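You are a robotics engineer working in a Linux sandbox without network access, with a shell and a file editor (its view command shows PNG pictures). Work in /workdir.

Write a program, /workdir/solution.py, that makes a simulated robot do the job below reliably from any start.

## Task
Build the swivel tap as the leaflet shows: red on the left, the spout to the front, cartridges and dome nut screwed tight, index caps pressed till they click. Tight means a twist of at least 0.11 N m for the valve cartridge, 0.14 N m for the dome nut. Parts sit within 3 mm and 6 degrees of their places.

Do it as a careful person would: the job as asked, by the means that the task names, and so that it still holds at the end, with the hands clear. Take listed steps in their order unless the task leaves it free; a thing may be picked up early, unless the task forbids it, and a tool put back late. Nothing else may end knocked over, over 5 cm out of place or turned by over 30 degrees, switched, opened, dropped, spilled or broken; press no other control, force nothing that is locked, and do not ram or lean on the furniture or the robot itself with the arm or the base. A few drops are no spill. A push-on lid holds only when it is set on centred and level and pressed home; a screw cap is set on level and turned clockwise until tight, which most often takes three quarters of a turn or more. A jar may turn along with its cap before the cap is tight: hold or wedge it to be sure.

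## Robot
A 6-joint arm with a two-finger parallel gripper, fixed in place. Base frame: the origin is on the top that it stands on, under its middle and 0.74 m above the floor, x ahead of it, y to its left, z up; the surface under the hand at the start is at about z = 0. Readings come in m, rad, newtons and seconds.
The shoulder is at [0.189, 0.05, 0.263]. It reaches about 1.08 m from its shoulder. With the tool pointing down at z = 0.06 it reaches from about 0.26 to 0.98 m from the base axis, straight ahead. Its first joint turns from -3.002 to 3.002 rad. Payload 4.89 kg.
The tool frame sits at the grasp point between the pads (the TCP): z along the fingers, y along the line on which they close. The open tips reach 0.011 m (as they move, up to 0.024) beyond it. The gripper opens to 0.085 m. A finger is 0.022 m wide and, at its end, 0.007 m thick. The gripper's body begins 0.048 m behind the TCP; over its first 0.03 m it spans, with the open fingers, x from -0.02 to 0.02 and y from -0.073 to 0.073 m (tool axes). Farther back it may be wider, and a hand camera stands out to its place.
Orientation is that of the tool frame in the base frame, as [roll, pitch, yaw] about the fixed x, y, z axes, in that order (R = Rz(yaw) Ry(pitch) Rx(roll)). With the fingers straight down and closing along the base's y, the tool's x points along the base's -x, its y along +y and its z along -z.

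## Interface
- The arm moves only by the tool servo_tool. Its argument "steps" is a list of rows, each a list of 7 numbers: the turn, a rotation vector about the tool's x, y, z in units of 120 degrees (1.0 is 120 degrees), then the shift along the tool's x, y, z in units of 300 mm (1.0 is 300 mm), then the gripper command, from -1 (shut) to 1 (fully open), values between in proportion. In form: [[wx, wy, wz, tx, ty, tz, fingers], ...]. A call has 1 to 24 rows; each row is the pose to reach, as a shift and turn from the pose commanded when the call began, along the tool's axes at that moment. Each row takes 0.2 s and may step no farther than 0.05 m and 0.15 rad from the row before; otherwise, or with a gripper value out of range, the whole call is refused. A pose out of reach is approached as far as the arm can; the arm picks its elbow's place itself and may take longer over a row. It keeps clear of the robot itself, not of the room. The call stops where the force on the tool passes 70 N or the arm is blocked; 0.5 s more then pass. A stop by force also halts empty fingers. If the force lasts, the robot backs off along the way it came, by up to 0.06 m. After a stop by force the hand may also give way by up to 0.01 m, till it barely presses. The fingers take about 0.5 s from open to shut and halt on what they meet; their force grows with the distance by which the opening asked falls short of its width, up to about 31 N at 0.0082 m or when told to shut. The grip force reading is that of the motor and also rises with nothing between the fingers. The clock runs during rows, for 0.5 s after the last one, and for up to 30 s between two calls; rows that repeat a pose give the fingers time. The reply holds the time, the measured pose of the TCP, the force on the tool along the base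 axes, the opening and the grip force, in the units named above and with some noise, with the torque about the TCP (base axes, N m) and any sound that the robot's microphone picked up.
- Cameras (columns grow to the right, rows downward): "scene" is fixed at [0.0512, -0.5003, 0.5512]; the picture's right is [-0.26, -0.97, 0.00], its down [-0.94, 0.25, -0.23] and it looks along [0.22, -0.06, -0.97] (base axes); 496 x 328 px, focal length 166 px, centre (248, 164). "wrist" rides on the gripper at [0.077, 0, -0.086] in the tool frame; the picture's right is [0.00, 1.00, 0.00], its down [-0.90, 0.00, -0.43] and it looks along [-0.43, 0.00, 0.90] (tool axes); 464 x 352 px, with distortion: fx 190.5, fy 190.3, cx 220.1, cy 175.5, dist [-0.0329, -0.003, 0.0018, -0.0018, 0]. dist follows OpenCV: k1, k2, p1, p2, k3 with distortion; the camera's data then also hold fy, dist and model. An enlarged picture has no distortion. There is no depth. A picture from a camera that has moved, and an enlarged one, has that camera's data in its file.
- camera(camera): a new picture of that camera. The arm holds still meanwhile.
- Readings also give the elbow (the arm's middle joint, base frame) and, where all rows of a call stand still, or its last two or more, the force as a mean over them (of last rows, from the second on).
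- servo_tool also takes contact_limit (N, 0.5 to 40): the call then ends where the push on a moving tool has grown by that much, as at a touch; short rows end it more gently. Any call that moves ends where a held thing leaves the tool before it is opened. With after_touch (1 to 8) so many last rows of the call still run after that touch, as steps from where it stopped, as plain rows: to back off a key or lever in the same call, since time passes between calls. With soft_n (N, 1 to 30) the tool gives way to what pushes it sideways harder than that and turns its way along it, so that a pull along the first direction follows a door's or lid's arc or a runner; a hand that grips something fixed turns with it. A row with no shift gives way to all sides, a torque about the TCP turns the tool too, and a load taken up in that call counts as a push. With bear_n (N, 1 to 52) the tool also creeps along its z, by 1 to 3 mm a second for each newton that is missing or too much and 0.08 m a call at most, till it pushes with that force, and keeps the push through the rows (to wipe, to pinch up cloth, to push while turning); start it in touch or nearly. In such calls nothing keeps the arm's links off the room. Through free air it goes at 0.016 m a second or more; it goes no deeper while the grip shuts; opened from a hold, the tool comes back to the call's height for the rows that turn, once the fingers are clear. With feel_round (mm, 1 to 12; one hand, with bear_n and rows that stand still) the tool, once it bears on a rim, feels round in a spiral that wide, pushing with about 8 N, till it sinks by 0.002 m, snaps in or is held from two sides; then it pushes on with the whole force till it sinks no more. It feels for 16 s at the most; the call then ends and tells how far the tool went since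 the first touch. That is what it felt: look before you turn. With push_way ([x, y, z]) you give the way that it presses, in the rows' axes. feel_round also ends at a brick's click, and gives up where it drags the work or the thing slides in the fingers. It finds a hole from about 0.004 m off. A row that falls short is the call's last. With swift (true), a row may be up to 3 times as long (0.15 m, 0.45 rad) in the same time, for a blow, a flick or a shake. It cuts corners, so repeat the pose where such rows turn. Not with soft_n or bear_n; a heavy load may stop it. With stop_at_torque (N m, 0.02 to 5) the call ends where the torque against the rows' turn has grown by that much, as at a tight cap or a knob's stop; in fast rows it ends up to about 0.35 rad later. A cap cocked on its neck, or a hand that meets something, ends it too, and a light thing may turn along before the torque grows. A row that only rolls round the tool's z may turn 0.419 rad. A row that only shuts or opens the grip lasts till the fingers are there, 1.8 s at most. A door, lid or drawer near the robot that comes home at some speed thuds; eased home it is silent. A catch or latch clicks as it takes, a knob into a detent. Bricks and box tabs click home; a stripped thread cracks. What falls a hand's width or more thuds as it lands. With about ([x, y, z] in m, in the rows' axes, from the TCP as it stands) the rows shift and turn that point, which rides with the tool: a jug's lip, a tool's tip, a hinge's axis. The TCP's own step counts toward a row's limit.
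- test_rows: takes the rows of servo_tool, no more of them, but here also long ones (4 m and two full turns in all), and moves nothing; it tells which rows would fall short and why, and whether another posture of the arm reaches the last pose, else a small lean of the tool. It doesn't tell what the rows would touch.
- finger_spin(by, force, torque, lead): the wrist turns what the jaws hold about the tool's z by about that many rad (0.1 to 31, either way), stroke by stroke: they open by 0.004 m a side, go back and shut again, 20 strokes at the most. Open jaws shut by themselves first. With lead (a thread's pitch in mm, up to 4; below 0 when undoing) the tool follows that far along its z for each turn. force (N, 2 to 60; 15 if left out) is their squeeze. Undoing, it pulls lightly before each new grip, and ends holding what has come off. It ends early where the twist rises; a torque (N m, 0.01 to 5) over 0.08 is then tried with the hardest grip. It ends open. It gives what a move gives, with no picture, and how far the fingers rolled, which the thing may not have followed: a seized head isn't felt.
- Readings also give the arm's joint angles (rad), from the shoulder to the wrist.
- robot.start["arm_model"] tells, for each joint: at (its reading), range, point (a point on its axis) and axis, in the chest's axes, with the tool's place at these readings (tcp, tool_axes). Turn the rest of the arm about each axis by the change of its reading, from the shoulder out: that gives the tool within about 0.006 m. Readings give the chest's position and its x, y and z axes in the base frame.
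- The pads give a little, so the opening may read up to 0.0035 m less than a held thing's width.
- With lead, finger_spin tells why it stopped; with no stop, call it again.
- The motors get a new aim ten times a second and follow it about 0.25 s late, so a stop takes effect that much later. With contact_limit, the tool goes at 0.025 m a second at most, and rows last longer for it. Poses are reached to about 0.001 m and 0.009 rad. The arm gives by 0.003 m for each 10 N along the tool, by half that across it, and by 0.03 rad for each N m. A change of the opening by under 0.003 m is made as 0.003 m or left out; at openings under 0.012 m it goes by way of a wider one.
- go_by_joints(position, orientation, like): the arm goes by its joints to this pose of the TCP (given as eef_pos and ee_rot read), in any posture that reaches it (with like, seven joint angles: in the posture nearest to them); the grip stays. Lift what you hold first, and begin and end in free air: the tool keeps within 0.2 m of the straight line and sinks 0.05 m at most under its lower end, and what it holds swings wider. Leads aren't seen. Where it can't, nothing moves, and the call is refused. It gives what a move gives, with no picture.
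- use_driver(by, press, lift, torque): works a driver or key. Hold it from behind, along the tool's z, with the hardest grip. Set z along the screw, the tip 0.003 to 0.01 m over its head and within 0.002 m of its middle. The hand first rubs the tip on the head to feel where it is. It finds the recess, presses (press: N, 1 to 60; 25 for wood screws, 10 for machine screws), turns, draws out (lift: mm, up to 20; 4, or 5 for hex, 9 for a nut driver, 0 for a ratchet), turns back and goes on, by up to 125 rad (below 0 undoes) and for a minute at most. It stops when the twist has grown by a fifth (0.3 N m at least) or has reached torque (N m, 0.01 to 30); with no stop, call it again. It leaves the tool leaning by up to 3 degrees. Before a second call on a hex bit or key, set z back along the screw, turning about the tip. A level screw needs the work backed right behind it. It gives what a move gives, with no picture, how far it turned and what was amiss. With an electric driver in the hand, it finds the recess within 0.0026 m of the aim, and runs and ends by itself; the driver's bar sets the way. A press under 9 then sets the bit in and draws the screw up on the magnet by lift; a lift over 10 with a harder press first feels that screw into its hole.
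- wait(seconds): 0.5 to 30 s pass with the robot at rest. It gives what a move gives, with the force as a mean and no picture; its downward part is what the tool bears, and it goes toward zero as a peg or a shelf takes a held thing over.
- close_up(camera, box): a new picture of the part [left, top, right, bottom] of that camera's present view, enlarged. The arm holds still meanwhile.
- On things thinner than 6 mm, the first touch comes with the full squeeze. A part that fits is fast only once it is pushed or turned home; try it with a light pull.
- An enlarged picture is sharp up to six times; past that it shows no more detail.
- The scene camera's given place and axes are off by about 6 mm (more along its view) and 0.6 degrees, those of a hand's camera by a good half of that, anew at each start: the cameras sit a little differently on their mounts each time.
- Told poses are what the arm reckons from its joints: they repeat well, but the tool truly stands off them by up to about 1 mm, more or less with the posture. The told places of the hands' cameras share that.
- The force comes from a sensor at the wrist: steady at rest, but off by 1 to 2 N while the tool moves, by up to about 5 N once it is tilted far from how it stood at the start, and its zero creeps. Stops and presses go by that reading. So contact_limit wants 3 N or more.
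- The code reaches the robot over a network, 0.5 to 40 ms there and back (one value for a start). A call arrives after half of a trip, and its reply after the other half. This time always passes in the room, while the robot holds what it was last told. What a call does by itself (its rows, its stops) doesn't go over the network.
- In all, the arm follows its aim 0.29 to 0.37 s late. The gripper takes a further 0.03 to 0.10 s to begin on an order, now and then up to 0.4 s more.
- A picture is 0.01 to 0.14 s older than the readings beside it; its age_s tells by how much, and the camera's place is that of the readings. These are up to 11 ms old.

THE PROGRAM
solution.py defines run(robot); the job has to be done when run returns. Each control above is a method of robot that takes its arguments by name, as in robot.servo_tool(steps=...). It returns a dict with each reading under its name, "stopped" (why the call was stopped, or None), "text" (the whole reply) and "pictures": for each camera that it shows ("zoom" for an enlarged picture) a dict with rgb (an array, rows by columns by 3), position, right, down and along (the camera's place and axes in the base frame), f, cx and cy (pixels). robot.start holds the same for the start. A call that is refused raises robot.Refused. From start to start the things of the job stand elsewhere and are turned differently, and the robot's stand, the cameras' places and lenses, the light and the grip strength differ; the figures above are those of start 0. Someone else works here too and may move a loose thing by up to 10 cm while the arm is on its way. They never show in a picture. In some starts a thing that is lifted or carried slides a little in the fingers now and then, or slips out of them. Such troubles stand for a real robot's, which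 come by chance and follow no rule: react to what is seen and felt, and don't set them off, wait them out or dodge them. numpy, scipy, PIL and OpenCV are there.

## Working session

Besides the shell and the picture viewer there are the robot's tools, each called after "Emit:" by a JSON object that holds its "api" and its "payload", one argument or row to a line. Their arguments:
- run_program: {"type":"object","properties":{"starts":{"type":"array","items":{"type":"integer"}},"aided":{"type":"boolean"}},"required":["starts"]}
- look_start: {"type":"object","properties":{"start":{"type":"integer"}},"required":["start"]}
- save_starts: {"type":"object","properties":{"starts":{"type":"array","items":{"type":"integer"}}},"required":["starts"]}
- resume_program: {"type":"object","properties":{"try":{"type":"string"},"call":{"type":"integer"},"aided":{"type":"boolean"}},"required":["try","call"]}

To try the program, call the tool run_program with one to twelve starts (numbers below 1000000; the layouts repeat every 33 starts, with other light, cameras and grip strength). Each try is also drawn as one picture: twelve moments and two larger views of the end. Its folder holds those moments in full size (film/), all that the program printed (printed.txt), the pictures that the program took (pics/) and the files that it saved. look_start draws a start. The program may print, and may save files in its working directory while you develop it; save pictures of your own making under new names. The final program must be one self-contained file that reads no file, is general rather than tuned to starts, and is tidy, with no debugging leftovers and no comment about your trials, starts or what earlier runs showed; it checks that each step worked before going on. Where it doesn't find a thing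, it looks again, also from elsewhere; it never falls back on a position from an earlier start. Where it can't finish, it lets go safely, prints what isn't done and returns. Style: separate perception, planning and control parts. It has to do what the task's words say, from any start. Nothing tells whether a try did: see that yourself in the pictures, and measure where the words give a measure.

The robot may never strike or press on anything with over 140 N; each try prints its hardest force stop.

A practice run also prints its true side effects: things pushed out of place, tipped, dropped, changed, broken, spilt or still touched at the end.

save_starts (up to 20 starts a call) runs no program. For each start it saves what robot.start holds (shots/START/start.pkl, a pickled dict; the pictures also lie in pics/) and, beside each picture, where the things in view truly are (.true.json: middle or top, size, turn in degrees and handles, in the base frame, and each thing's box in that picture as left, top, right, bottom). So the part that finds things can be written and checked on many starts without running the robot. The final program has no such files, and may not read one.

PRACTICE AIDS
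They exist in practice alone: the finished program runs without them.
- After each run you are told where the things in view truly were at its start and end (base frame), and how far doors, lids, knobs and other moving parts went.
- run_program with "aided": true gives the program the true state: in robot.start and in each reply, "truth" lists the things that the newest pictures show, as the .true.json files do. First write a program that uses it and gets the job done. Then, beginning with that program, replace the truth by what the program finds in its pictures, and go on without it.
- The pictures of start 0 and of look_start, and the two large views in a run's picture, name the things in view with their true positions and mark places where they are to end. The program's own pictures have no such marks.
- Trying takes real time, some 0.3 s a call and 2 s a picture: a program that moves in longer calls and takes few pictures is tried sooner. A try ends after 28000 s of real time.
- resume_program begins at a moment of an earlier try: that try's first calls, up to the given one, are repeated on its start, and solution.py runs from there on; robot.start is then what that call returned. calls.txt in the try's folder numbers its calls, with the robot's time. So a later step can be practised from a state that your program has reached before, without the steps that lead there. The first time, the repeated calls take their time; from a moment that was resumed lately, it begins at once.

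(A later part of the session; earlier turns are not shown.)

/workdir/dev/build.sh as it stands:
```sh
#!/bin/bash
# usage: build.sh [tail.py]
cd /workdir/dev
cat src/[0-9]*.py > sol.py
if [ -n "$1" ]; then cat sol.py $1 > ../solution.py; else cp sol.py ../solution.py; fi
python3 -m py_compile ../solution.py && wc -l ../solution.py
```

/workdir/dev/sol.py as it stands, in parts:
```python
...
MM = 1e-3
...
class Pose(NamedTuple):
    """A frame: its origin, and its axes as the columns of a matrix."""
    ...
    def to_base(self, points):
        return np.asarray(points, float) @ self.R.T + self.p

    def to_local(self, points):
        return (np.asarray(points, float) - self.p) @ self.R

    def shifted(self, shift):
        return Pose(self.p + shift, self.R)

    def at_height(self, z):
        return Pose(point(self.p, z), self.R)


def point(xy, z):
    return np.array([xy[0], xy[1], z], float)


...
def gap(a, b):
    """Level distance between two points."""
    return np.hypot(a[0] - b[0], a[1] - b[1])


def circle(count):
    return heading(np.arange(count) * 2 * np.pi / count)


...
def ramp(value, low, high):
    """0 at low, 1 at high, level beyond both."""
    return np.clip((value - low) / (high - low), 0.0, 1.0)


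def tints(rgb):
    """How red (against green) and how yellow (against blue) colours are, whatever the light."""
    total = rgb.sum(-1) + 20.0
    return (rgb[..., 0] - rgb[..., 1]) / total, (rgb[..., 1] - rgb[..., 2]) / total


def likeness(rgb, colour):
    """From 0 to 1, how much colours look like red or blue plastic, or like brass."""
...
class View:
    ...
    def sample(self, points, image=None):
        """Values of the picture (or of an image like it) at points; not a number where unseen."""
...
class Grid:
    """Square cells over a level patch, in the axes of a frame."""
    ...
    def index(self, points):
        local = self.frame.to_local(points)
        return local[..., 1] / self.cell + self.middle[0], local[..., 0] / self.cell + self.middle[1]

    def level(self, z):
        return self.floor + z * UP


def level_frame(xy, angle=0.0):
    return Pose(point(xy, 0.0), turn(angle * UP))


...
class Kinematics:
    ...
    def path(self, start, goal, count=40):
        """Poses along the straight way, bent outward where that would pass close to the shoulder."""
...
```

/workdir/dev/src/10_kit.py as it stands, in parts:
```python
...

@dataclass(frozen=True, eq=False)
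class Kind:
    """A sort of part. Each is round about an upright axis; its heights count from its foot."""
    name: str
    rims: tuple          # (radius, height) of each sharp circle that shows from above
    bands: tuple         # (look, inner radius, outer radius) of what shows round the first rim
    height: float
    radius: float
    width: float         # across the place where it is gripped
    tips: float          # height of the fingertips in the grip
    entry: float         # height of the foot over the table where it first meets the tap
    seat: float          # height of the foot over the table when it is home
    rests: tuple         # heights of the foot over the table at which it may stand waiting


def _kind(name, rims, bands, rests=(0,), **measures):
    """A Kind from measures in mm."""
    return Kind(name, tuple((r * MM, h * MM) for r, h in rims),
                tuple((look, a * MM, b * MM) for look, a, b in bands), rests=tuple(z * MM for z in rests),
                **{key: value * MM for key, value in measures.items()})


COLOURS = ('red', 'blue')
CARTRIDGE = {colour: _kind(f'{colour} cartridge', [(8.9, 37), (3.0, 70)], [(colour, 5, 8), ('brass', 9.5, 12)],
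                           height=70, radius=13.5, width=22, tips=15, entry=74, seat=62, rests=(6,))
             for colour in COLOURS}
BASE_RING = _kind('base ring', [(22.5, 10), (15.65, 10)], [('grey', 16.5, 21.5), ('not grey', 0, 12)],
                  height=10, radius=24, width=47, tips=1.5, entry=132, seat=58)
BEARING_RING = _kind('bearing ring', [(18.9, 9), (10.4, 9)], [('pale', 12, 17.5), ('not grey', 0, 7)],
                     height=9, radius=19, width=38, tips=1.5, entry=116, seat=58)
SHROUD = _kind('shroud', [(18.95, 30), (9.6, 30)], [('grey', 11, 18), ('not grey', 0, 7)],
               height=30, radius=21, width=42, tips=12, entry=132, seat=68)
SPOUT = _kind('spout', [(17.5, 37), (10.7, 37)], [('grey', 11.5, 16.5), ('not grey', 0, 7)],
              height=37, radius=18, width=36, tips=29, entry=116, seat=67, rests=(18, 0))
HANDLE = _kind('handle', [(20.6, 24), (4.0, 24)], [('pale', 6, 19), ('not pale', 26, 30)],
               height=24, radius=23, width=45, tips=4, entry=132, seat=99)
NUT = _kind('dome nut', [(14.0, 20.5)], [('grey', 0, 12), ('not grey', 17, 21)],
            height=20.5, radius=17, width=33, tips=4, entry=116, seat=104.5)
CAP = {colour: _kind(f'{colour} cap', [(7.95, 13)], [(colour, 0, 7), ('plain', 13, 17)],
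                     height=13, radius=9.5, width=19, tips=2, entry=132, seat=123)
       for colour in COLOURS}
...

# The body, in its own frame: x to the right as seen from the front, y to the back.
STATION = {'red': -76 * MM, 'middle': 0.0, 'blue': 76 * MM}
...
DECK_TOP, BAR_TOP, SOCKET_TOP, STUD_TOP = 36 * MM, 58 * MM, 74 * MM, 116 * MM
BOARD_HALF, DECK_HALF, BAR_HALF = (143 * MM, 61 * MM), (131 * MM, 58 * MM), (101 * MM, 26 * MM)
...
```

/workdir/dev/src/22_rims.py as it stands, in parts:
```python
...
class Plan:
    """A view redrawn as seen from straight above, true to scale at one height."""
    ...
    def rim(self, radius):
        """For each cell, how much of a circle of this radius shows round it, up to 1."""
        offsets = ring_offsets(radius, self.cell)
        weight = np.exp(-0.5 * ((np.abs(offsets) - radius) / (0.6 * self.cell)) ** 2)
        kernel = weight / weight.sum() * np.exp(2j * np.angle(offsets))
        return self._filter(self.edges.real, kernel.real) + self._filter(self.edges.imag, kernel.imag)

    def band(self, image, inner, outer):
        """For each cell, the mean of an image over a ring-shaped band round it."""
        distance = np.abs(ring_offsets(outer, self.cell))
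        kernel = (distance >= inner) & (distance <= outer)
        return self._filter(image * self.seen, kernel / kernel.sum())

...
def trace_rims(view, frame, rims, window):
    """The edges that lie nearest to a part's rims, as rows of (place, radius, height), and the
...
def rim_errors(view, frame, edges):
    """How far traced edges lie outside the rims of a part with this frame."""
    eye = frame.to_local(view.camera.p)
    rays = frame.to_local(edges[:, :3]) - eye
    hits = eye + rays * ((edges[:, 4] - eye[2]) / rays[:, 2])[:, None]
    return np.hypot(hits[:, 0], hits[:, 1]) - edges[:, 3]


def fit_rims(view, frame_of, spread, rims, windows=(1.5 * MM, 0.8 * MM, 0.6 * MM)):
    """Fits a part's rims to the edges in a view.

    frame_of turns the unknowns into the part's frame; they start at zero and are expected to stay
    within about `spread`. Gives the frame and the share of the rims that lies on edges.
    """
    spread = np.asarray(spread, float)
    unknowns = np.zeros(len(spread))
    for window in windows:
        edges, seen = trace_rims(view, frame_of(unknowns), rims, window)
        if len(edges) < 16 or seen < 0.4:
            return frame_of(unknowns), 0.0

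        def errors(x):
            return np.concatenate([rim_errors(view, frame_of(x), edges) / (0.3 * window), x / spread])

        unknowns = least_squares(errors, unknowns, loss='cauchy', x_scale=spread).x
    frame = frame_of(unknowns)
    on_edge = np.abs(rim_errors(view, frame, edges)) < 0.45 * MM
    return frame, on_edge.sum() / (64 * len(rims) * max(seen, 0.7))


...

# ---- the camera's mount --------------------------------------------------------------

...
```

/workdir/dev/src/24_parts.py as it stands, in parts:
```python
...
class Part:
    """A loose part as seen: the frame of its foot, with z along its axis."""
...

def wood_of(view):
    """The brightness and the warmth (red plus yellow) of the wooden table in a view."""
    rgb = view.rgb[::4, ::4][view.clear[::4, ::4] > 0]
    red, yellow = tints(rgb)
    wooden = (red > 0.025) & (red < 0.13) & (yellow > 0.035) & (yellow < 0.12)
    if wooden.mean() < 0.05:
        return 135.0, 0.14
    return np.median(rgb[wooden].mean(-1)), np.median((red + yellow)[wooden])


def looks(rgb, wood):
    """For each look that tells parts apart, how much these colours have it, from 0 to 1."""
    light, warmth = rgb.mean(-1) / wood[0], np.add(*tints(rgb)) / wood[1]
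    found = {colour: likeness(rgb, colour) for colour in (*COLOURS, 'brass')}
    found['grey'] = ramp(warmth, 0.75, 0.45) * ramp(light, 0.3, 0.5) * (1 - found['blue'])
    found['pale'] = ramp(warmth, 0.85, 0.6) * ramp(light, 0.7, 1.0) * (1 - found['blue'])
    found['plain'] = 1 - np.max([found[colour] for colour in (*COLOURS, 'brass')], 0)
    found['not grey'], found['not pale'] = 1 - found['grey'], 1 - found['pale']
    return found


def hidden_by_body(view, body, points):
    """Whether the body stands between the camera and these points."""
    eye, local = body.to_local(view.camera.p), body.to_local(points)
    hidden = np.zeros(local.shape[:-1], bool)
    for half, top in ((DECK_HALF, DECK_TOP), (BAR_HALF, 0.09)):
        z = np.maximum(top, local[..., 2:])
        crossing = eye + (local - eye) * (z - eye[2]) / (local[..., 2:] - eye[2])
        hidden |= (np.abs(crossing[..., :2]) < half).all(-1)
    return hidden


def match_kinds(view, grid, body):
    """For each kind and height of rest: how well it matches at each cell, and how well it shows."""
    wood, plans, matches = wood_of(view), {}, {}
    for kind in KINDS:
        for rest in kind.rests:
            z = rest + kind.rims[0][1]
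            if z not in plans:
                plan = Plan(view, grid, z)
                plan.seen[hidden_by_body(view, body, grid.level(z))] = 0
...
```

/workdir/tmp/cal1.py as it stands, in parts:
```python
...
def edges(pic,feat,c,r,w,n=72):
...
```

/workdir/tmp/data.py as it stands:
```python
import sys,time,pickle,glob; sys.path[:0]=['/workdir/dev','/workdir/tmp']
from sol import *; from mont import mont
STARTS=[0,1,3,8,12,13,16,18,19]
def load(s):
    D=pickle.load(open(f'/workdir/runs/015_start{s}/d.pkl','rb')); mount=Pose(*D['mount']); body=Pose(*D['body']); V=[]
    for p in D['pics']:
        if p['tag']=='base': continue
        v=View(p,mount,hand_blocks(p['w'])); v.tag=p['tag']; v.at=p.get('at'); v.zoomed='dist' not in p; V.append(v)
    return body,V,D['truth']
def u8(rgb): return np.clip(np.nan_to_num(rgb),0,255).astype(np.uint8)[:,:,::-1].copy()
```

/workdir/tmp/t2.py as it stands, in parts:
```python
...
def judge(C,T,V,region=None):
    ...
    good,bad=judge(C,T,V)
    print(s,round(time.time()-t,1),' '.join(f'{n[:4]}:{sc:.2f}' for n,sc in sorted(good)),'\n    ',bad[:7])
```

View /workdir/tmp/a.png

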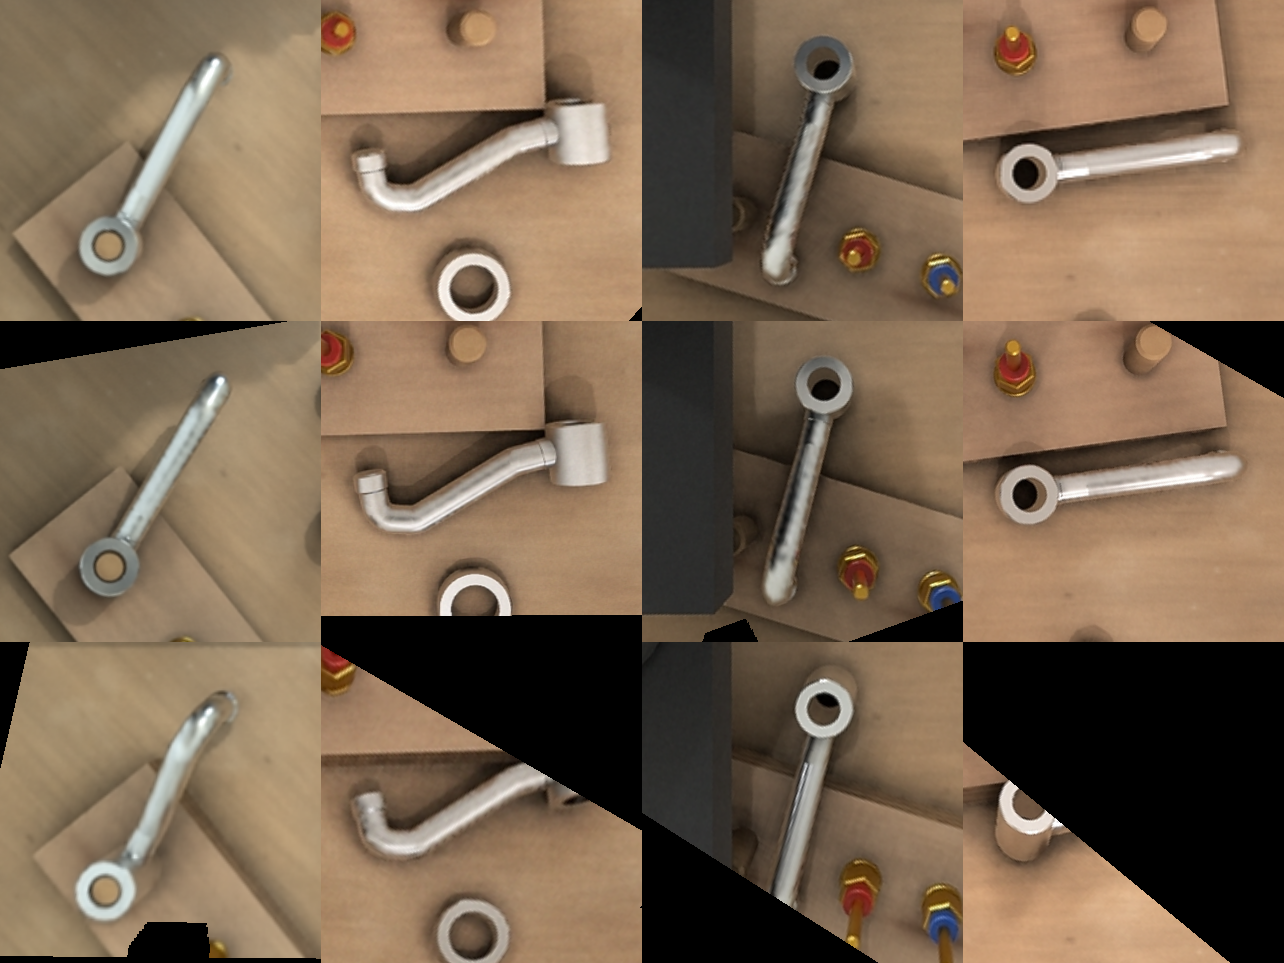

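```bash
cd /workdir/tmp && cat > v2.py <<'E'
from data import *
np.set_printoptions(precision=2,suppress=True,linewidth=170)
for s in [0,3,13,16,18]:
    body,V,T=load(s); S=[v for v in V if v.tag=='survey' and v.zoomed]
    for t in T:
        if t['name'] in('valve cartridge','index cap'):
            c=point(t['centre'],0.043 if 'cart' in t['name'] else 0.013)
            v=min(S,key=lambda v:gap(v.camera.p,c))
            o=[]
            for r in(2,5,7,9,11,13,16):
                rgb=v.sample(c+circle(24)*r*MM); a,b=tints(rgb); o.append(f'{np.nanmedian(a):5.2f},{np.nanmedian(b):5.2f}')
            print(s,t['name'][:5],round(gap(v.camera.p,c),2),' | '.join(o))
E
python3 v2.py 2>&1 | grep -v Warn
```

```text
0 valve 0.07  0.20, 0.12 |  0.30, 0.05 |  0.32, 0.06 |  0.22, 0.12 |  0.09, 0.12 |  0.06, 0.08 |  0.05, 0.06
0 index 0.04  0.34, 0.02 |  0.33, 0.02 |  0.31, 0.03 |  0.23, 0.06 |  0.10, 0.07 |  0.06, 0.07 |  0.06, 0.07
0 valve 0.12  0.06, 0.04 | -0.04,-0.15 | -0.05,-0.16 |  0.02,-0.04 |  0.06, 0.06 |  0.07, 0.08 |  0.07, 0.08
0 index 0.06 -0.10,-0.22 | -0.10,-0.21 | -0.08,-0.18 | -0.01,-0.08 |  0.04, 0.04 |  0.04, 0.07 |  0.05, 0.07
3 valve 0.05  0.15, 0.16 |  0.29, 0.08 |  0.36, 0.05 |  0.23, 0.12 |  0.13, 0.11 |  0.09, 0.09 |  0.09, 0.07
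3 valve 0.05  0.07, 0.07 | -0.02,-0.16 | -0.04,-0.18 |  0.05,-0.03 |  0.11, 0.10 |  0.11, 0.10 |  0.09, 0.07
3 index 0.1  0.36, 0.03 |  0.36, 0.03 |  0.34, 0.03 |  0.26, 0.05 |  0.15, 0.07 |  0.10, 0.07 |  0.09, 0.07
3 index 0.1 -0.09,-0.22 | -0.09,-0.22 | -0.06,-0.19 |  0.01,-0.08 |  0.07, 0.04 |  0.09, 0.07 |  0.09, 0.07
13 valve 0.04  0.17, 0.16 |  0.33, 0.09 |  0.36, 0.06 |  0.23, 0.15 |  0.13, 0.17 |  0.10, 0.13 |  0.07, 0.07
13 index 0.03  0.36, 0.02 |  0.36, 0.02 |  0.32, 0.02 |  0.28, 0.06 |  0.10, 0.07 |  0.07, 0.07 |  0.06, 0.07
13 valve 0.06  0.05, 0.06 | -0.05,-0.16 | -0.06,-0.16 |  0.03, 0.01 |  0.10, 0.14 |  0.09, 0.10 |  0.08, 0.07
13 index 0.03 -0.09,-0.21 | -0.09,-0.21 | -0.08,-0.19 | -0.03,-0.12 |  0.04, 0.03 |  0.06, 0.06 |  0.06, 0.07
16 valve 0.06  0.23, 0.13 |  0.34, 0.05 |  0.37, 0.05 |  0.23, 0.11 |  0.11, 0.15 |  0.08, 0.10 |  0.07, 0.06
16 index 0.05  0.37, 0.02 |  0.37, 0.02 |  0.35, 0.02 |  0.28, 0.05 |  0.11, 0.06 |  0.07, 0.06 |  0.07, 0.07
16 valve 0.06  0.08, 0.09 | -0.03,-0.15 | -0.07,-0.21 |  0.03,-0.01 |  0.09, 0.11 |  0.09, 0.09 |  0.08, 0.06
16 index 0.12 -0.10,-0.23 | -0.09,-0.23 | -0.08,-0.20 | -0.01,-0.10 |  0.05, 0.02 |  0.06, 0.05 |  0.07, 0.06
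18 valve 0.11  0.31, 0.13 |  0.35, 0.04 |  0.33, 0.05 |  0.26, 0.10 |  0.13, 0.16 |  0.10, 0.14 |  0.08, 0.06
18 valve 0.15  0.13, 0.10 | -0.05,-0.18 | -0.05,-0.17 |  0.03,-0.03 |  0.08, 0.09 |  0.10, 0.13 |  0.10, 0.07
18 index 0.03  0.34, 0.02 |  0.32, 0.02 |  0.30, 0.02 |  0.25, 0.05 |  0.12, 0.06 |  0.08, 0.07 |  0.08, 0.07
18 index 0.04 -0.09,-0.22 | -0.08,-0.21 | -0.06,-0.18 |  0.00,-0.07 |  0.06, 0.04 |  0.06, 0.06 |  0.07, 0.06
```

```bash
cd /workdir/dev/src && python3 - <<'E'
import re
s=open('10_kit.py').read()
a=s.index('@dataclass(frozen=True'); b=s.index('# The body, in its own frame')
s=s[:a]+'''@dataclass(frozen=True, eq=False)
class Kind:
    """A sort of part. Each is round about its z axis; its heights count from its foot."""
    name: str
    steps: tuple         # (radius, height) of the cylinders that enclose it
    rims: tuple          # (radius, height) of each sharp circle that shows from above
    bands: tuple         # (look, inner radius, outer radius, height) of what shows from above
    width: float         # across the place where it is gripped
    tips: float          # height of the fingertips in the grip
    entry: float         # height of the foot over the table where it first meets the tap
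    seat: float          # height of the foot over the table when it is home
    rests: tuple         # heights of the foot over the table at which it may stand waiting

    @property
    def radius(self):
        return self.steps[0][0]

    @property
    def height(self):
        return self.steps[-1][1]


def _kind(name, steps, rims, bands, rests=(0,), **measures):
    """A Kind from measures in mm."""
    def metres(values):
        return tuple(value * MM for value in values)

    return Kind(name, tuple(map(metres, steps)), tuple(map(metres, rims)),
                tuple((look, *metres(sizes)) for look, *sizes in bands), rests=metres(rests),
                **{key: value * MM for key, value in measures.items()})


COLOURS = ('red', 'blue')
CARTRIDGE = {colour: _kind(f'{colour} cartridge', [(13.5, 29), (9, 37), (4, 70)], [(8.9, 37), (3.3, 70)],
                           [(colour, 4.5, 8, 37), ('golden', 0, 2.5, 70), ('plain', 15, 19, 37)],
                           width=22, tips=15, entry=74, seat=62, rests=(6, 0))
             for colour in COLOURS}
BASE_RING = _kind('base ring', [(24, 10)], [(22.5, 10), (15.65, 10)],
                  [('grey', 16.5, 21.5, 10), ('not grey', 0, 12, 10)], width=47, tips=1.5, entry=132, seat=58)
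BEARING_RING = _kind('bearing ring', [(19, 9)], [(18.9, 9), (10.4, 9)],
                     [('pale', 12, 17.5, 9), ('not grey', 0, 7, 9)], width=38, tips=1.5, entry=116, seat=58)
SHROUD = _kind('shroud', [(21, 30)], [(18.95, 30), (9.6, 30)],
               [('grey', 11, 18, 30), ('not grey', 0, 7, 30)], width=42, tips=12, entry=132, seat=68)
SPOUT = _kind('spout', [(18, 37)], [(17.5, 37), (10.7, 37)],
              [('grey', 11.5, 16.5, 37), ('not grey', 0, 7, 37)],
              width=36, tips=29, entry=116, seat=67, rests=(18, 0))
HANDLE = _kind('handle', [(23, 24)], [(20.6, 24), (4.0, 24)],
               [('pale', 6, 19, 24), ('not pale', 26, 30, 24), ('not pale', 0, 2.5, 24)],
               width=45, tips=4, entry=132, seat=99)
NUT = _kind('dome nut', [(17, 20.5)], [(14.0, 20.5)],
            [('grey', 0, 12, 20.5), ('not grey', 17, 21, 20.5)], width=33, tips=4, entry=116, seat=104.5)
CAP = {colour: _kind(f'{colour} cap', [(9.5, 13)], [(7.95, 13)],
                     [(colour, 0, 7, 13), ('plain', 13, 17, 13)], width=19, tips=2, entry=132, seat=123)
       for colour in COLOURS}
KINDS = [*CARTRIDGE.values(), BASE_RING, BEARING_RING, SHROUD, SPOUT, HANDLE, NUT, *CAP.values()]

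# The middle line of the spout's tube, in the spout's frame, where it points along x.
TUBE = np.array([(x, 0, z) for x, z in [(24, 18), (36, 18.5), (48, 24), (60, 29.5), (72, 35), (84, 41), (96, 46.5),
                                        (108, 52), (121, 51), (130, 41), (132, 27)]]) * MM
TUBE_RADIUS = 8 * MM

# The stand, in its own frame: x from the blue cartridge to the red one.
STAND_HALF, STAND_TOP = (110 * MM, 50 * MM), 18 * MM
STAND_PLACES = {'blue': -75 * MM, 'red': -20 * MM, 'peg': 60 * MM}
PEG_RADIUS, PEG_TOP = 10 * MM, 53 * MM

'''+s[b:]
open('10_kit.py','w').write(s)

s=open('22_rims.py').read()
a=s.index('def fit_rims'); b=s.index('# ---- the camera\'s mount')
s=s[:a]+'''def fit_rims(views, frame_of, spread, rims, windows=(1.5 * MM, 0.8 * MM, 0.6 * MM)):
    """Fits a part's rims to the edges in some views.

    frame_of turns the unknowns into the part's frame; they start at zero and are expected to stay
    within about `spread`. Gives the frame and the share of the rims that lies on edges.
    """
    spread = np.asarray(spread, float)
    unknowns = np.zeros(len(spread))
    for window in windows:
        traced = [(view, *trace_rims(view, frame_of(unknowns), rims, window)) for view in views]
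        traced = [(view, edges, seen) for view, edges, seen in traced if seen >= 0.4]
        if sum(len(edges) for _, edges, _ in traced) < 16:
            return frame_of(unknowns), 0.0

        def misses(x):
            frame = frame_of(x)
            return np.concatenate([rim_errors(view, frame, edges) for view, edges, _ in traced])

        unknowns = least_squares(lambda x: np.concatenate([misses(x) / (0.3 * window), x / spread]),
                                 unknowns, loss='cauchy', x_scale=spread).x
    on_edge = np.abs(misses(unknowns)) < 0.75 * windows[-1]
    return frame_of(unknowns), on_edge.sum() / (64 * len(rims) * sum(max(seen, 0.7) for _, _, seen in traced))


def moved_level(frame):
    """The frames that differ from this one by a level shift."""
    return lambda x: frame.shifted(point(x, 0))


def fit_upright(view, foot, rims, search):
    """The foot of an upright part near this one, and how well its rims fit there."""
    grid = Grid(level_frame(foot), np.full(2, search + rims[0][0] + 4 * MM), 0.6 * MM)
    plans = {height: Plan(view, grid, foot[2] + height) for height in {h for _, h in rims}}
    response = sum(plans[height].rim(radius) for radius, height in rims)
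    response[np.linalg.norm(grid.floor - grid.frame.p, axis=-1) > search] = -np.inf
    start = level_frame(grid.floor.reshape(-1, 3)[response.argmax()]).at_height(foot[2])
    frame, fit = fit_rims([view], moved_level(start), (3 * MM, 3 * MM), rims)
    return frame.p, fit


'''+s[b:]
open('22_rims.py','w').write(s)

s=open('24_parts.py').read()
a=s.index('def wood_of')
s=s[:a]+'''def wood_of(view):
    """The brightness and the two tints of the wooden table in a view."""
    rgb = view.rgb[::4, ::4][view.clear[::4, ::4] > 0]
    red, yellow = tints(rgb)
    wooden = (red > 0.025) & (red < 0.13) & (yellow > 0.035) & (yellow < 0.12)
    if wooden.mean() < 0.05:
        return 135.0, 0.07, 0.07
    return np.median(rgb[wooden].mean(-1)), np.median(red[wooden]), np.median(yellow[wooden])


def looks(rgb, wood):
    """For each look that tells parts apart, how much these colours have it, from 0 to 1."""
    red, yellow = tints(rgb)
    light, warmth = rgb.mean(-1) / wood[0], (red + yellow) / (wood[1] + wood[2])
    found = {colour: likeness(rgb, colour) for colour in COLOURS}
    found['golden'] = ramp(yellow - wood[2], 0.0, 0.06)
    found['grey'] = ramp(warmth, 0.75, 0.45) * ramp(light, 0.3, 0.5) * (1 - found['blue'])
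    found['pale'] = ramp(warmth, 0.85, 0.6) * ramp(light, 0.7, 1.0) * (1 - found['blue'])
    found['wooden'] = ramp(warmth, 0.5, 0.7) * ramp(warmth, 1.9, 1.5)
    found['plain'] = 1 - np.maximum(found['red'], found['blue'])
    found['not grey'], found['not pale'] = 1 - found['grey'], 1 - found['pale']
    return found


def hidden_by_body(view, body, points):
    """Whether the body stands between the camera and these points."""
    eye, local = body.to_local(view.camera.p), body.to_local(points)
    hidden = np.zeros(local.shape[:-1], bool)
    for half, top in ((DECK_HALF, DECK_TOP), (BAR_HALF, 0.09)):
        z = np.maximum(top, local[..., 2:])
        crossing = eye + (local - eye) * (z - eye[2]) / (local[..., 2:] - eye[2])
        hidden |= (np.abs(crossing[..., :2]) < half).all(-1)
    return hidden


def steepness(view, points):
    """A weight that falls as the camera sees these points more from the side."""
    ray = points - view.camera.p
    return (ray[..., 2] ** 2 / (ray ** 2).sum(-1)) ** 2


def match_kinds(view, grid, body, kinds):
    """For each kind and height of rest: how well it matches at each cell, and how well it shows."""
    wood, plans, matches = wood_of(view), {}, {}

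    def plan_at(z):
        if z not in plans:
            plan = Plan(view, grid, z)
            plan.seen[hidden_by_body(view, body, grid.level(z))] = 0
            plans[z] = plan, looks(plan.rgb, wood)
        return plans[z]

    for kind in kinds:
        for rest in kind.rests:
            cues = []
            for name, inner, outer, height in kind.bands:
                plan, look = plan_at(rest + height)
                cues.append(plan.band(look[name], inner, outer))
            plan, _ = plan_at(rest + kind.rims[0][1])
            if kind.bands[0][0] not in COLOURS:
                cues += [plan.rim(radius) / 0.8 for radius, _ in kind.rims] * (3 - len(kind.rims))
            match = np.prod(np.clip(cues, 0.05, 1), 0) ** (2 / len(cues))
            matches[kind, rest] = match, ramp(plan.band(plan.seen, 0, kind.radius), 0.7, 1.0)
    return matches


def propose_parts(views, grid, body, kinds):
    """The places on a grid where the views agree that one of these kinds may stand."""
    totals = {}
    for view in views:
        weight = steepness(view, grid.floor)
        for key, (match, shown) in match_kinds(view, grid, body, kinds).items():
            totals[key] = totals.get(key, 0) + np.array([match, np.ones_like(match)]) * shown * weight
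    off_body = (np.abs(body.to_local(grid.floor)[..., :2]) > BOARD_HALF).any(-1)
    proposals = []
    for (kind, rest), (total, weight) in totals.items():
        score = total / np.maximum(weight, 0.4) * off_body
        for row, column in np.argwhere((score > 0.35) & (score == ndimage.maximum_filter(score, 9))):
            proposals.append(Part(kind, level_frame(grid.floor[row, column]).at_height(rest), score[row, column]))
    return proposals
'''
open('24_parts.py','w').write(s)
E
cd /workdir && dev/build.sh && cat > tmp/t3.py <<'E'
from t2 import *
import pickle
out={}
for s in STARTS:
    body,V,T=load(s); S=[v for v in V if v.tag=='survey' and v.zoomed]; t=time.time()
    C=propose_parts(S,Grid(body,(0.55,0.3),0.00125),body,KINDS); t1=time.time()-t
    out[s]=[(KINDS.index(c.kind),c.frame.p,c.score) for c in C]
    good,bad=judge(C,T,V)
    print(s,len(C),round(t1,1),' '.join(f'{n[:4]}:{sc:.2f}' for n,sc in sorted(good)),'\n    ',bad[:5],flush=True)
pickle.dump(out,open('prop.pkl','wb'))
E
cd tmp && python3 t3.py 2>&1 | grep -v Warn
```

```text
888 ../solution.py
0 67 13.8 base:0.97 base:1.00 bear:1.00 cap:0.96 cap:0.97 cart:0.77 cart:0.80 dome:0.99 hand:0.94 hand:0.97 shro:1.00 shro:1.00 spou:1.00 
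     [(0.92, 'spout', 'shroud'), (0.85, 'spout', 'shroud'), (0.82, 'handle', 'shroud'), (0.8, 'handle', 'shroud'), (0.69, 'red cap', 'cartridge')]
1 65 13.9 base:0.98 base:1.00 bear:1.00 cap:0.99 cap:1.00 cart:0.79 cart:0.81 dome:1.00 hand:0.95 hand:0.99 shro:0.97 shro:0.98 spou:1.00 
     [(1.0, 'spout', 'shroud'), (1.0, 'spout', 'shroud'), (1.0, 'spout', 'shroud'), (1.0, 'spout', 'bearing ring'), (1.0, 'shroud', 'spout')]
3 67 13.9 base:1.00 base:1.00 bear:1.00 cap:0.97 cap:0.97 cart:0.71 cart:0.78 dome:1.00 hand:0.94 hand:0.97 shro:1.00 shro:1.00 spou:1.00 
     [(1.0, 'spout', 'shroud'), (1.0, 'spout', 'bearing ring'), (1.0, 'shroud', 'spout'), (1.0, 'bearing ring', 'spout'), (0.85, 'spout', 'base ring')]
8 69 13.6 base:0.97 base:1.00 bear:1.00 cap:0.87 cap:0.93 cart:0.77 cart:0.80 dome:1.00 hand:0.97 hand:0.99 shro:1.00 shro:1.00 spou:0.00 
     [(1.0, 'spout', 'shroud'), (1.0, 'spout', 'shroud'), (1.0, 'spout', 'shroud'), (1.0, 'spout', 'shroud'), (1.0, 'spout', 'shroud')]
12 67 13.0 base:1.00 base:1.00 bear:0.99 cap:0.92 cap:1.00 cart:0.79 cart:0.83 dome:1.00 hand:0.87 hand:0.91 shro:1.00 shro:1.00 spou:1.00 
     [(1.0, 'spout', 'shroud'), (1.0, 'spout', 'shroud'), (1.0, 'spout', 'shroud'), (1.0, 'spout', 'shroud'), (1.0, 'spout', 'shroud')]
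13 70 13.4 base:0.99 base:1.00 bear:1.00 cap:0.87 cap:1.00 cart:0.69 cart:0.79 dome:1.00 hand:0.93 hand:0.94 shro:1.00 shro:1.00 spou:1.00 
     [(1.0, 'spout', 'shroud'), (1.0, 'spout', 'shroud'), (1.0, 'spout', 'shroud'), (0.95, 'shroud', 'spout'), (0.82, 'spout', 'base ring')]
16 67 14.1 base:1.00 base:1.00 bear:0.96 cap:0.94 cap:0.99 cart:0.79 cart:0.79 dome:0.99 hand:0.91 hand:0.99 shro:1.00 shro:1.00 spou:1.00 
     [(1.0, 'spout', 'shroud'), (1.0, 'shroud', 'spout'), (0.99, 'bearing ring', 'spout'), (0.86, 'spout', 'shroud'), (0.81, 'spout', 'base ring')]
18 69 13.6 base:1.00 base:1.00 bear:1.00 cap:0.95 cap:0.99 cart:0.81 cart:0.85 dome:1.00 hand:0.94 hand:1.00 shro:0.99 shro:1.00 spou:1.00 
     [(1.0, 'spout', 'shroud'), (1.0, 'spout', 'shroud'), (1.0, 'spout', 'shroud'), (1.0, 'spout', 'shroud'), (1.0, 'spout', 'shroud')]
19 61 14.1 base:0.98 base:1.00 bear:1.00 cap:0.95 cap:1.00 cart:0.60 cart:0.80 dome:1.00 hand:0.93 hand:1.00 shro:1.00 shro:1.00 spou:0.94 
     [(0.83, 'shroud', 'spout'), (0.82, 'spout', 'base ring'), (0.79, 'spout', 'base ring'), (0.76, 'spout', 'shroud'), (0.75, 'spout', 'base ring')]
```

```bash
cd /workdir/tmp && cat > t4.py <<'E'
from t2 import *
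import pickle
P=pickle.load(open('prop.pkl','rb'))
def confirm(views,part):
    top=part.frame.to_base([0,0,part.kind.rims[0][1]])
    seen=[v for v in views if np.isfinite(v.sample(top+circle(8)*part.kind.radius)).all()]
    seen=sorted(seen,key=lambda v:-steepness(v,top))[:3]
    fr,fit=fit_rims(seen,moved_level(part.frame),(3*MM,3*MM),part.kind.rims,(1.5*MM,0.8*MM))
    q=Part(part.kind,fr,fit); q.n=len(seen); q.s0=part.score; return q
for s in STARTS:
    body,V,T=load(s); S=[v for v in V if v.tag=='survey' and v.zoomed]; t=time.time()
    C=[confirm(S,Part(KINDS[k],Pose(p,np.eye(3)),sc)) for k,p,sc in P[s]]; t1=time.time()-t
    for c in C: c.score*=c.s0**0.5
    good,bad=judge(C,T,V)
    print(s,len(C),round(t1,1),' '.join(f'{n[:4]}:{sc:.2f}' for n,sc in sorted(good)),'\n    ',bad[:5],'\n    ',[(c.kind.name[:3],round(c.frame.p[2]*1e3),round(float(c.score),2),c.n) for c in C if 'cart' in c.kind.name or c.kind is SPOUT and c.score>0.5],flush=True)
E
python3 t4.py 2>&1 | grep -v Warn
```

```text
0 67 1.0 base:0.37 base:0.38 bear:0.46 cap:0.48 cap:0.55 cart:0.44 cart:0.63 dome:0.61 hand:0.47 hand:0.49 shro:0.33 shro:0.34 spou:0.46 
     [(0.53, 'red cap', 'cartridge'), (0.36, 'shroud', 'spout'), (0.34, 'shroud', 'bearing ring'), (0.33, 'handle', 'shroud'), (0.31, 'spout', 'shroud')] 
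     [('red', 6, 0.52, 1), ('red', 0, 0.63, 1), ('red', 0, 0.27, 1), ('blu', 6, 0.37, 2), ('blu', 0, 0.44, 2)]
1 65 0.8 base:0.51 base:0.54 bear:0.66 cap:0.60 cap:0.70 cart:0.55 cart:0.58 dome:0.68 hand:0.57 hand:0.63 shro:0.39 shro:0.47 spou:0.53 
     [(0.82, 'shroud', 'spout'), (0.59, 'shroud', 'bearing ring'), (0.55, 'bearing ring', 'spout'), (0.53, 'blue cap', 'cartridge'), (0.51, 'red cap', 'cartridge')] 
     [('red', 6, 0.31, 1), ('red', 6, 0.58, 1), ('red', 0, 0.27, 1), ('red', 0, 0.53, 1), ('blu', 6, 0.55, 1), ('blu', 0, 0.54, 1), ('spo', 18, 0.53, 1)]
3 67 0.9 base:0.37 base:0.38 bear:0.38 cap:0.50 cap:0.60 cart:0.43 cart:0.51 dome:0.57 hand:0.41 hand:0.45 shro:0.35 shro:0.38 spou:0.43 
     [(0.72, 'shroud', 'spout'), (0.54, 'bearing ring', 'spout'), (0.52, 'shroud', 'bearing ring'), (0.5, 'spout', 'bearing ring'), (0.37, 'handle', 'shroud')] 
     [('red', 6, 0.22, 2), ('red', 6, 0.37, 2), ('red', 0, 0.51, 2), ('red', 0, 0.17, 2), ('blu', 6, 0.41, 2), ('blu', 0, 0.43, 2)]
8 69 0.8 base:0.56 base:0.57 bear:0.73 cap:0.61 cap:0.62 cart:0.43 cart:0.61 dome:0.79 hand:0.59 hand:0.65 shro:0.41 shro:0.54 spou:0.00 
     [(0.46, 'handle', 'shroud'), (0.43, 'spout', 'bearing ring'), (0.41, 'red cap', 'cartridge'), (0.41, 'bearing ring', 'shroud'), (0.4, 'dome nut', 'cartridge')] 
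     [('red', 6, 0.25, 1), ('red', 6, 0.6, 1), ('red', 0, 0.26, 1), ('red', 0, 0.61, 1), ('blu', 6, 0.39, 1), ('blu', 0, 0.43, 1)]
12 67 0.9 base:0.41 base:0.41 bear:0.48 cap:0.46 cap:0.56 cart:0.62 cart:0.71 dome:0.65 hand:0.42 hand:0.44 shro:0.32 shro:0.37 spou:0.52 
     [(0.8, 'shroud', 'spout'), (0.62, 'bearing ring', 'spout'), (0.58, 'bearing ring', 'spout'), (0.48, 'red cap', 'cartridge'), (0.45, 'bearing ring', 'shroud')] 
     [('red', 6, 0.71, 1), ('red', 0, 0.67, 1), ('blu', 6, 0.6, 1), ('blu', 0, 0.62, 1), ('spo', 18, 0.51, 1), ('spo', 18, 0.52, 1)]
13 70 0.9 base:0.57 base:0.63 bear:0.66 cap:0.59 cap:0.68 cart:0.52 cart:0.55 dome:0.63 hand:0.61 hand:0.66 shro:0.62 shro:0.64 spou:0.56 
     [(0.45, 'shroud', 'spout'), (0.42, 'handle', 'shroud'), (0.4, 'red cap', 'cartridge'), (0.38, 'bearing ring', 'spout'), (0.37, 'spout', 'shroud')] 
     [('red', 6, 0.29, 2), ('red', 6, 0.42, 2), ('red', 0, 0.24, 2), ('red', 0, 0.52, 2), ('blu', 6, 0.54, 2), ('blu', 0, 0.55, 2), ('spo', 0, 0.56, 2)]
16 67 0.8 base:0.56 base:0.62 bear:0.68 cap:0.43 cap:0.63 cart:0.63 cart:0.66 dome:0.55 hand:0.54 hand:0.62 shro:0.54 shro:0.57 spou:0.57 
     [(0.63, 'shroud', 'spout'), (0.53, 'red cap', 'cartridge'), (0.52, 'bearing ring', 'spout'), (0.48, 'dome nut', 'cartridge'), (0.42, 'spout', 'base ring')] 
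     [('red', 6, 0.34, 1), ('red', 6, 0.55, 1), ('red', 0, 0.32, 1), ('red', 0, 0.66, 1), ('blu', 6, 0.63, 1), ('blu', 0, 0.58, 1), ('spo', 18, 0.52, 1), ('spo', 0, 0.57, 1)]
18 69 0.8 base:0.59 base:0.61 bear:0.68 cap:0.59 cap:0.67 cart:0.55 cart:0.73 dome:0.62 hand:0.68 hand:0.71 shro:0.53 shro:0.64 spou:0.55 
     [(0.87, 'shroud', 'spout'), (0.57, 'bearing ring', 'spout'), (0.46, 'bearing ring', 'shroud'), (0.41, 'red cap', 'cartridge'), (0.39, 'handle', 'shroud')] 
     [('red', 6, 0.73, 1), ('red', 0, 0.59, 1), ('blu', 6, 0.55, 2), ('blu', 0, 0.54, 2), ('spo', 18, 0.54, 1), ('spo', 18, 0.54, 1), ('spo', 18, 0.55, 1), ('spo', 18, 0.55, 1)]
19 61 0.7 base:0.53 base:0.69 bear:0.62 cap:0.61 cap:0.73 cart:0.50 cart:0.57 dome:0.83 hand:0.57 hand:0.68 shro:0.64 shro:0.71 spou:0.53 
     [(0.56, 'shroud', 'spout'), (0.43, 'red cap', 'cartridge'), (0.41, 'spout', 'base ring'), (0.41, 'blue cap', 'cartridge'), (0.39, 'spout', 'base ring')] 
     [('red', 6, 0.41, 2), ('red', 0, 0.5, 2), ('blu', 6, 0.57, 2), ('blu', 0, 0.55, 2), ('spo', 0, 0.53, 1)]
```

```bash
cd /workdir/tmp && cat > t5.py <<'E'
from t2 import *
import collections
K={'base ring':BASE_RING,'valve shroud':SHROUD,'fluted handle':HANDLE,'bearing ring':BEARING_RING,'swivel spout':SPOUT,'valve cartridge':CARTRIDGE['red'],'index cap':CAP['red'],'dome nut':NUT}
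R=collections.defaultdict(list)
for s in STARTS:
    body,V,T=load(s); S=[v for v in V if v.tag=='survey' and v.zoomed]
    for v in V:
        if v.at is None: continue
        mode,n=v.tag.split(' ',1); kind=K[n]
        if kind is SPOUT and s in(8,13,19): continue
        foot=point(v.at,kind.rests[0])
        for m,w in [(mode,v)]+([('survey',max(S,key=lambda u:steepness(u,foot)))] if mode=='look' else []):
            p,fit=fit_upright(w,foot,kind.rims,0.005); fr=Pose(p,np.eye(3)); row=[fit,(p-foot)[0]*1e3,(p-foot)[1]*1e3]
            for rim in kind.rims:
                e,seen=trace_rims(w,fr,[rim],1.0*MM); d=rim_errors(w,fr,e)*1e3 if len(e) else np.array([np.nan])
                row+=[len(e)/64,np.median(d),np.median(abs(d-np.median(d)))]
            R[n,m].append(row)
np.set_printoptions(precision=2,suppress=True,linewidth=170)
for k in sorted(R):
    a=np.array(R[k]); print(f'{k[0]:16s}{k[1]:7s}',len(a),'min fit %.2f'%a[:,0].min(),np.nanmean(a,0),'sd',np.nanstd(a,0)[[1,2,4]])
E
python3 t5.py 2>&1 | grep -v Warn
```

```text
base ring       hover   18 min fit 0.97 [ 0.99  0.25  0.09  1.   -0.01  0.03  1.   -0.1   0.03] sd [0.45 0.55 0.03]
base ring       look    18 min fit 0.30 [ 0.47  0.33  0.1   1.    0.32  0.28  1.   -0.68  0.26] sd [0.44 0.62 0.2 ]
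base ring       survey  18 min fit 0.21 [ 0.43  0.53  0.15  0.98  0.42  0.32  1.   -0.74  0.31] sd [0.8  0.72 0.15]
bearing ring    hover   9 min fit 0.95 [ 0.98  0.43 -0.05  1.    0.06  0.05  1.    0.01  0.02] sd [0.74 0.48 0.03]
bearing ring    look    9 min fit 0.38 [ 0.58  0.34  0.11  1.    0.21  0.19  1.   -0.56  0.23] sd [0.57 0.5  0.04]
bearing ring    survey  9 min fit 0.40 [ 0.5   0.6   0.2   1.    0.39  0.27  1.   -0.61  0.34] sd [0.74 0.62 0.14]
dome nut        hover   9 min fit 1.00 [ 1.    0.37 -0.05  1.   -0.03  0.03] sd [0.45 0.64 0.02]
dome nut        look    9 min fit 0.61 [0.8  0.29 0.25 1.   0.08 0.11] sd [0.48 0.45 0.03]
dome nut        survey  9 min fit 0.50 [0.62 0.08 0.23 1.   0.32 0.26] sd [0.66 0.74 0.08]
fluted handle   hover   18 min fit 0.52 [ 0.61  0.18  0.17  0.91 -0.14  0.29  1.    0.23  0.29] sd [0.52 0.48 0.09]
fluted handle   look    18 min fit 0.29 [ 0.47  0.37  0.24  0.99  0.37  0.62  1.   -0.69  0.35] sd [0.55 0.61 0.4 ]
fluted handle   survey  18 min fit 0.30 [ 0.49  0.45  0.02  0.83  0.06  0.45  1.   -0.38  0.29] sd [0.74 0.61 0.26]
index cap       hover   18 min fit 0.59 [0.82 0.18 0.08 1.   0.12 0.09] sd [0.52 0.54 0.07]
index cap       look    18 min fit 0.41 [0.66 0.11 0.15 1.   0.44 0.37] sd [0.72 1.01 0.36]
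index cap       survey  18 min fit 0.34 [ 0.62  0.26 -0.05  1.    0.42  0.36] sd [0.91 0.8  0.34]
swivel spout    hover   5 min fit 0.62 [ 0.69  1.02  0.45  1.    0.09  0.12  1.   -0.4   0.39] sd [0.54 0.64 0.05]
swivel spout    look    6 min fit 0.38 [ 0.45  0.15  0.1   0.98  0.3   0.32  1.   -0.97  0.53] sd [0.73 0.81 0.13]
swivel spout    survey  6 min fit 0.32 [ 0.4   0.73  0.16  0.99  0.4   0.37  1.   -0.85  0.51] sd [1.29 0.67 0.22]
valve cartridge hover   18 min fit 0.52 [0.68 0.28 0.03 0.99 0.08 0.11 1.   0.53 0.16] sd [0.48 0.67 0.15]
valve cartridge look    18 min fit 0.48 [0.61 0.17 0.02 1.   0.07 0.22 1.   0.68 0.28] sd [0.55 0.8  0.08]
valve cartridge survey  18 min fit 0.45 [0.6  0.07 0.39 1.   0.06 0.32 1.   0.34 0.35] sd [0.66 1.11 0.16]
valve shroud    hover   18 min fit 0.93 [0.98 0.18 0.08 1.   0.04 0.03 1.   0.   0.04] sd [0.56 0.57 0.04]
valve shroud    look    18 min fit 0.27 [ 0.55  0.36  0.1   1.    0.16  0.15  1.   -0.73  0.2 ] sd [0.61 0.6  0.16]
valve shroud    survey  18 min fit 0.27 [ 0.42  0.38  0.29  1.    0.42  0.31  1.   -0.98  0.25] sd [0.85 0.62 0.11]
```

```bash
cd /workdir/tmp && cat > t6.py <<'E'
import sys; sys.path[:0]=['/workdir/dev']
import sol, numpy as np
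pw=float(sys.argv[1])
old=sol.edge_channels
def ec(rgb):
    if rgb.shape[:2]!=(64,41): return old(rgb)
    x=((rgb+15)/255)**pw; x=x/np.nanmean(x,axis=(1,2),keepdims=True)/pw
    return np.stack([0.5*x.mean(-1),0.5*(x[...,0]-x[...,1]),0.5*(x[...,1]-x[...,2])],-1)
sol.edge_channels=ec
exec(open('t5.py').read())
E
python3 t6.py 1 2>&1 | grep -v Warn | grep -v 'look' > o1 & python3 t6.py 2.2 2>&1 | grep -v Warn | grep -v look > o2; wait; cat o1; echo; cat o2
```

```text
base ring       hover   18 min fit 0.98 [ 1.    0.26  0.1   1.   -0.03  0.03  1.   -0.06  0.02] sd [0.46 0.55 0.02]
base ring       survey  18 min fit 0.49 [ 0.82  0.41  0.12  0.97  0.14  0.17  1.   -0.28  0.16] sd [0.69 0.67 0.1 ]
bearing ring    hover   9 min fit 0.98 [ 0.99  0.44 -0.06  1.    0.02  0.05  1.    0.05  0.02] sd [0.74 0.48 0.03]
bearing ring    survey  9 min fit 0.84 [ 0.91  0.58  0.15  1.    0.06  0.17  1.   -0.07  0.17] sd [0.72 0.52 0.09]
dome nut        hover   9 min fit 1.00 [ 1.    0.37 -0.05  1.   -0.05  0.02] sd [0.46 0.65 0.02]
dome nut        survey  9 min fit 0.52 [0.85 0.2  0.22 0.99 0.09 0.15] sd [0.52 0.68 0.04]
fluted handle   hover   18 min fit 0.52 [ 0.57  0.21  0.2   0.91 -0.13  0.28  1.    0.34  0.38] sd [0.57 0.47 0.06]
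fluted handle   survey  18 min fit 0.51 [ 0.63  0.58  0.07  0.85 -0.17  0.35  1.    0.09  0.19] sd [0.63 0.6  0.2 ]
index cap       hover   18 min fit 0.59 [0.83 0.19 0.09 1.   0.09 0.06] sd [0.52 0.54 0.06]
index cap       survey  18 min fit 0.64 [ 0.83  0.3  -0.01  1.    0.21  0.23] sd [0.66 0.71 0.17]
swivel spout    hover   5 min fit 0.69 [ 0.73  1.04  0.49  1.    0.08  0.12  1.   -0.33  0.35] sd [0.53 0.63 0.06]
swivel spout    survey  6 min fit 0.58 [ 0.64  0.82  0.31  1.    0.14  0.22  1.   -0.51  0.25] sd [0.87 0.63 0.1 ]
valve cartridge hover   18 min fit 0.57 [ 0.67  0.27 -0.02  0.99  0.07  0.1   1.    0.48  0.16] sd [0.45 0.62 0.06]
valve cartridge survey  18 min fit 0.59 [0.71 0.2  0.13 0.99 0.17 0.3  1.   0.3  0.27] sd [0.58 0.83 0.12]
valve shroud    hover   18 min fit 0.97 [1.   0.2  0.08 1.   0.02 0.03 1.   0.07 0.03] sd [0.55 0.56 0.02]
valve shroud    survey  18 min fit 0.59 [ 0.85  0.39  0.15  1.    0.18  0.14  1.   -0.27  0.14] sd [0.74 0.73 0.07]

base ring       hover   18 min fit 0.99 [ 1.    0.26  0.1   1.   -0.06  0.03  1.   -0.02  0.02] sd [0.46 0.55 0.02]
base ring       survey  18 min fit 0.47 [ 0.8   0.44  0.14  0.96 -0.1   0.16  1.    0.05  0.16] sd [0.68 0.64 0.07]
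bearing ring    hover   9 min fit 0.93 [ 0.98  0.45 -0.06  1.   -0.02  0.05  1.    0.1   0.02] sd [0.74 0.48 0.04]
bearing ring    survey  9 min fit 0.47 [ 0.61  0.62  0.22  1.   -0.28  0.23  1.    0.42  0.24] sd [0.68 0.58 0.08]
dome nut        hover   9 min fit 1.00 [ 1.    0.37 -0.06  1.   -0.07  0.02] sd [0.47 0.66 0.02]
dome nut        survey  9 min fit 0.44 [ 0.75  0.31  0.28  0.98 -0.12  0.16] sd [0.52 0.7  0.04]
fluted handle   hover   18 min fit 0.47 [ 0.54  0.23  0.21  0.91 -0.14  0.3   1.    0.4   0.42] sd [0.59 0.47 0.07]
fluted handle   survey  18 min fit 0.37 [ 0.45  0.61  0.16  0.86 -0.1   0.37  1.    0.48  0.4 ] sd [0.78 0.62 0.12]
index cap       hover   18 min fit 0.58 [0.88 0.21 0.1  1.   0.03 0.04] sd [0.53 0.54 0.05]
index cap       survey  18 min fit 0.73 [ 0.82  0.32  0.08  1.   -0.01  0.2 ] sd [0.69 0.71 0.19]
swivel spout    hover   5 min fit 0.73 [ 0.76  1.09  0.53  1.    0.06  0.14  1.   -0.3   0.35] sd [0.47 0.62 0.05]
swivel spout    survey  6 min fit 0.70 [ 0.82  0.77  0.46  1.   -0.05  0.23  1.   -0.19  0.16] sd [0.81 0.55 0.1 ]
valve cartridge hover   18 min fit 0.63 [ 0.72  0.26 -0.09  1.    0.07  0.12  1.    0.2   0.29] sd [0.45 0.61 0.04]
valve cartridge survey  18 min fit 0.58 [0.74 0.22 0.04 0.99 0.22 0.27 1.   0.14 0.22] sd [0.57 0.77 0.14]
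valve shroud    hover   18 min fit 0.98 [1.   0.21 0.08 1.   0.01 0.03 1.   0.14 0.02] sd [0.55 0.56 0.02]
valve shroud    survey  18 min fit 0.71 [ 0.84  0.4   0.14  1.   -0.04  0.15  1.    0.16  0.15] sd [0.76 0.73 0.05]
```

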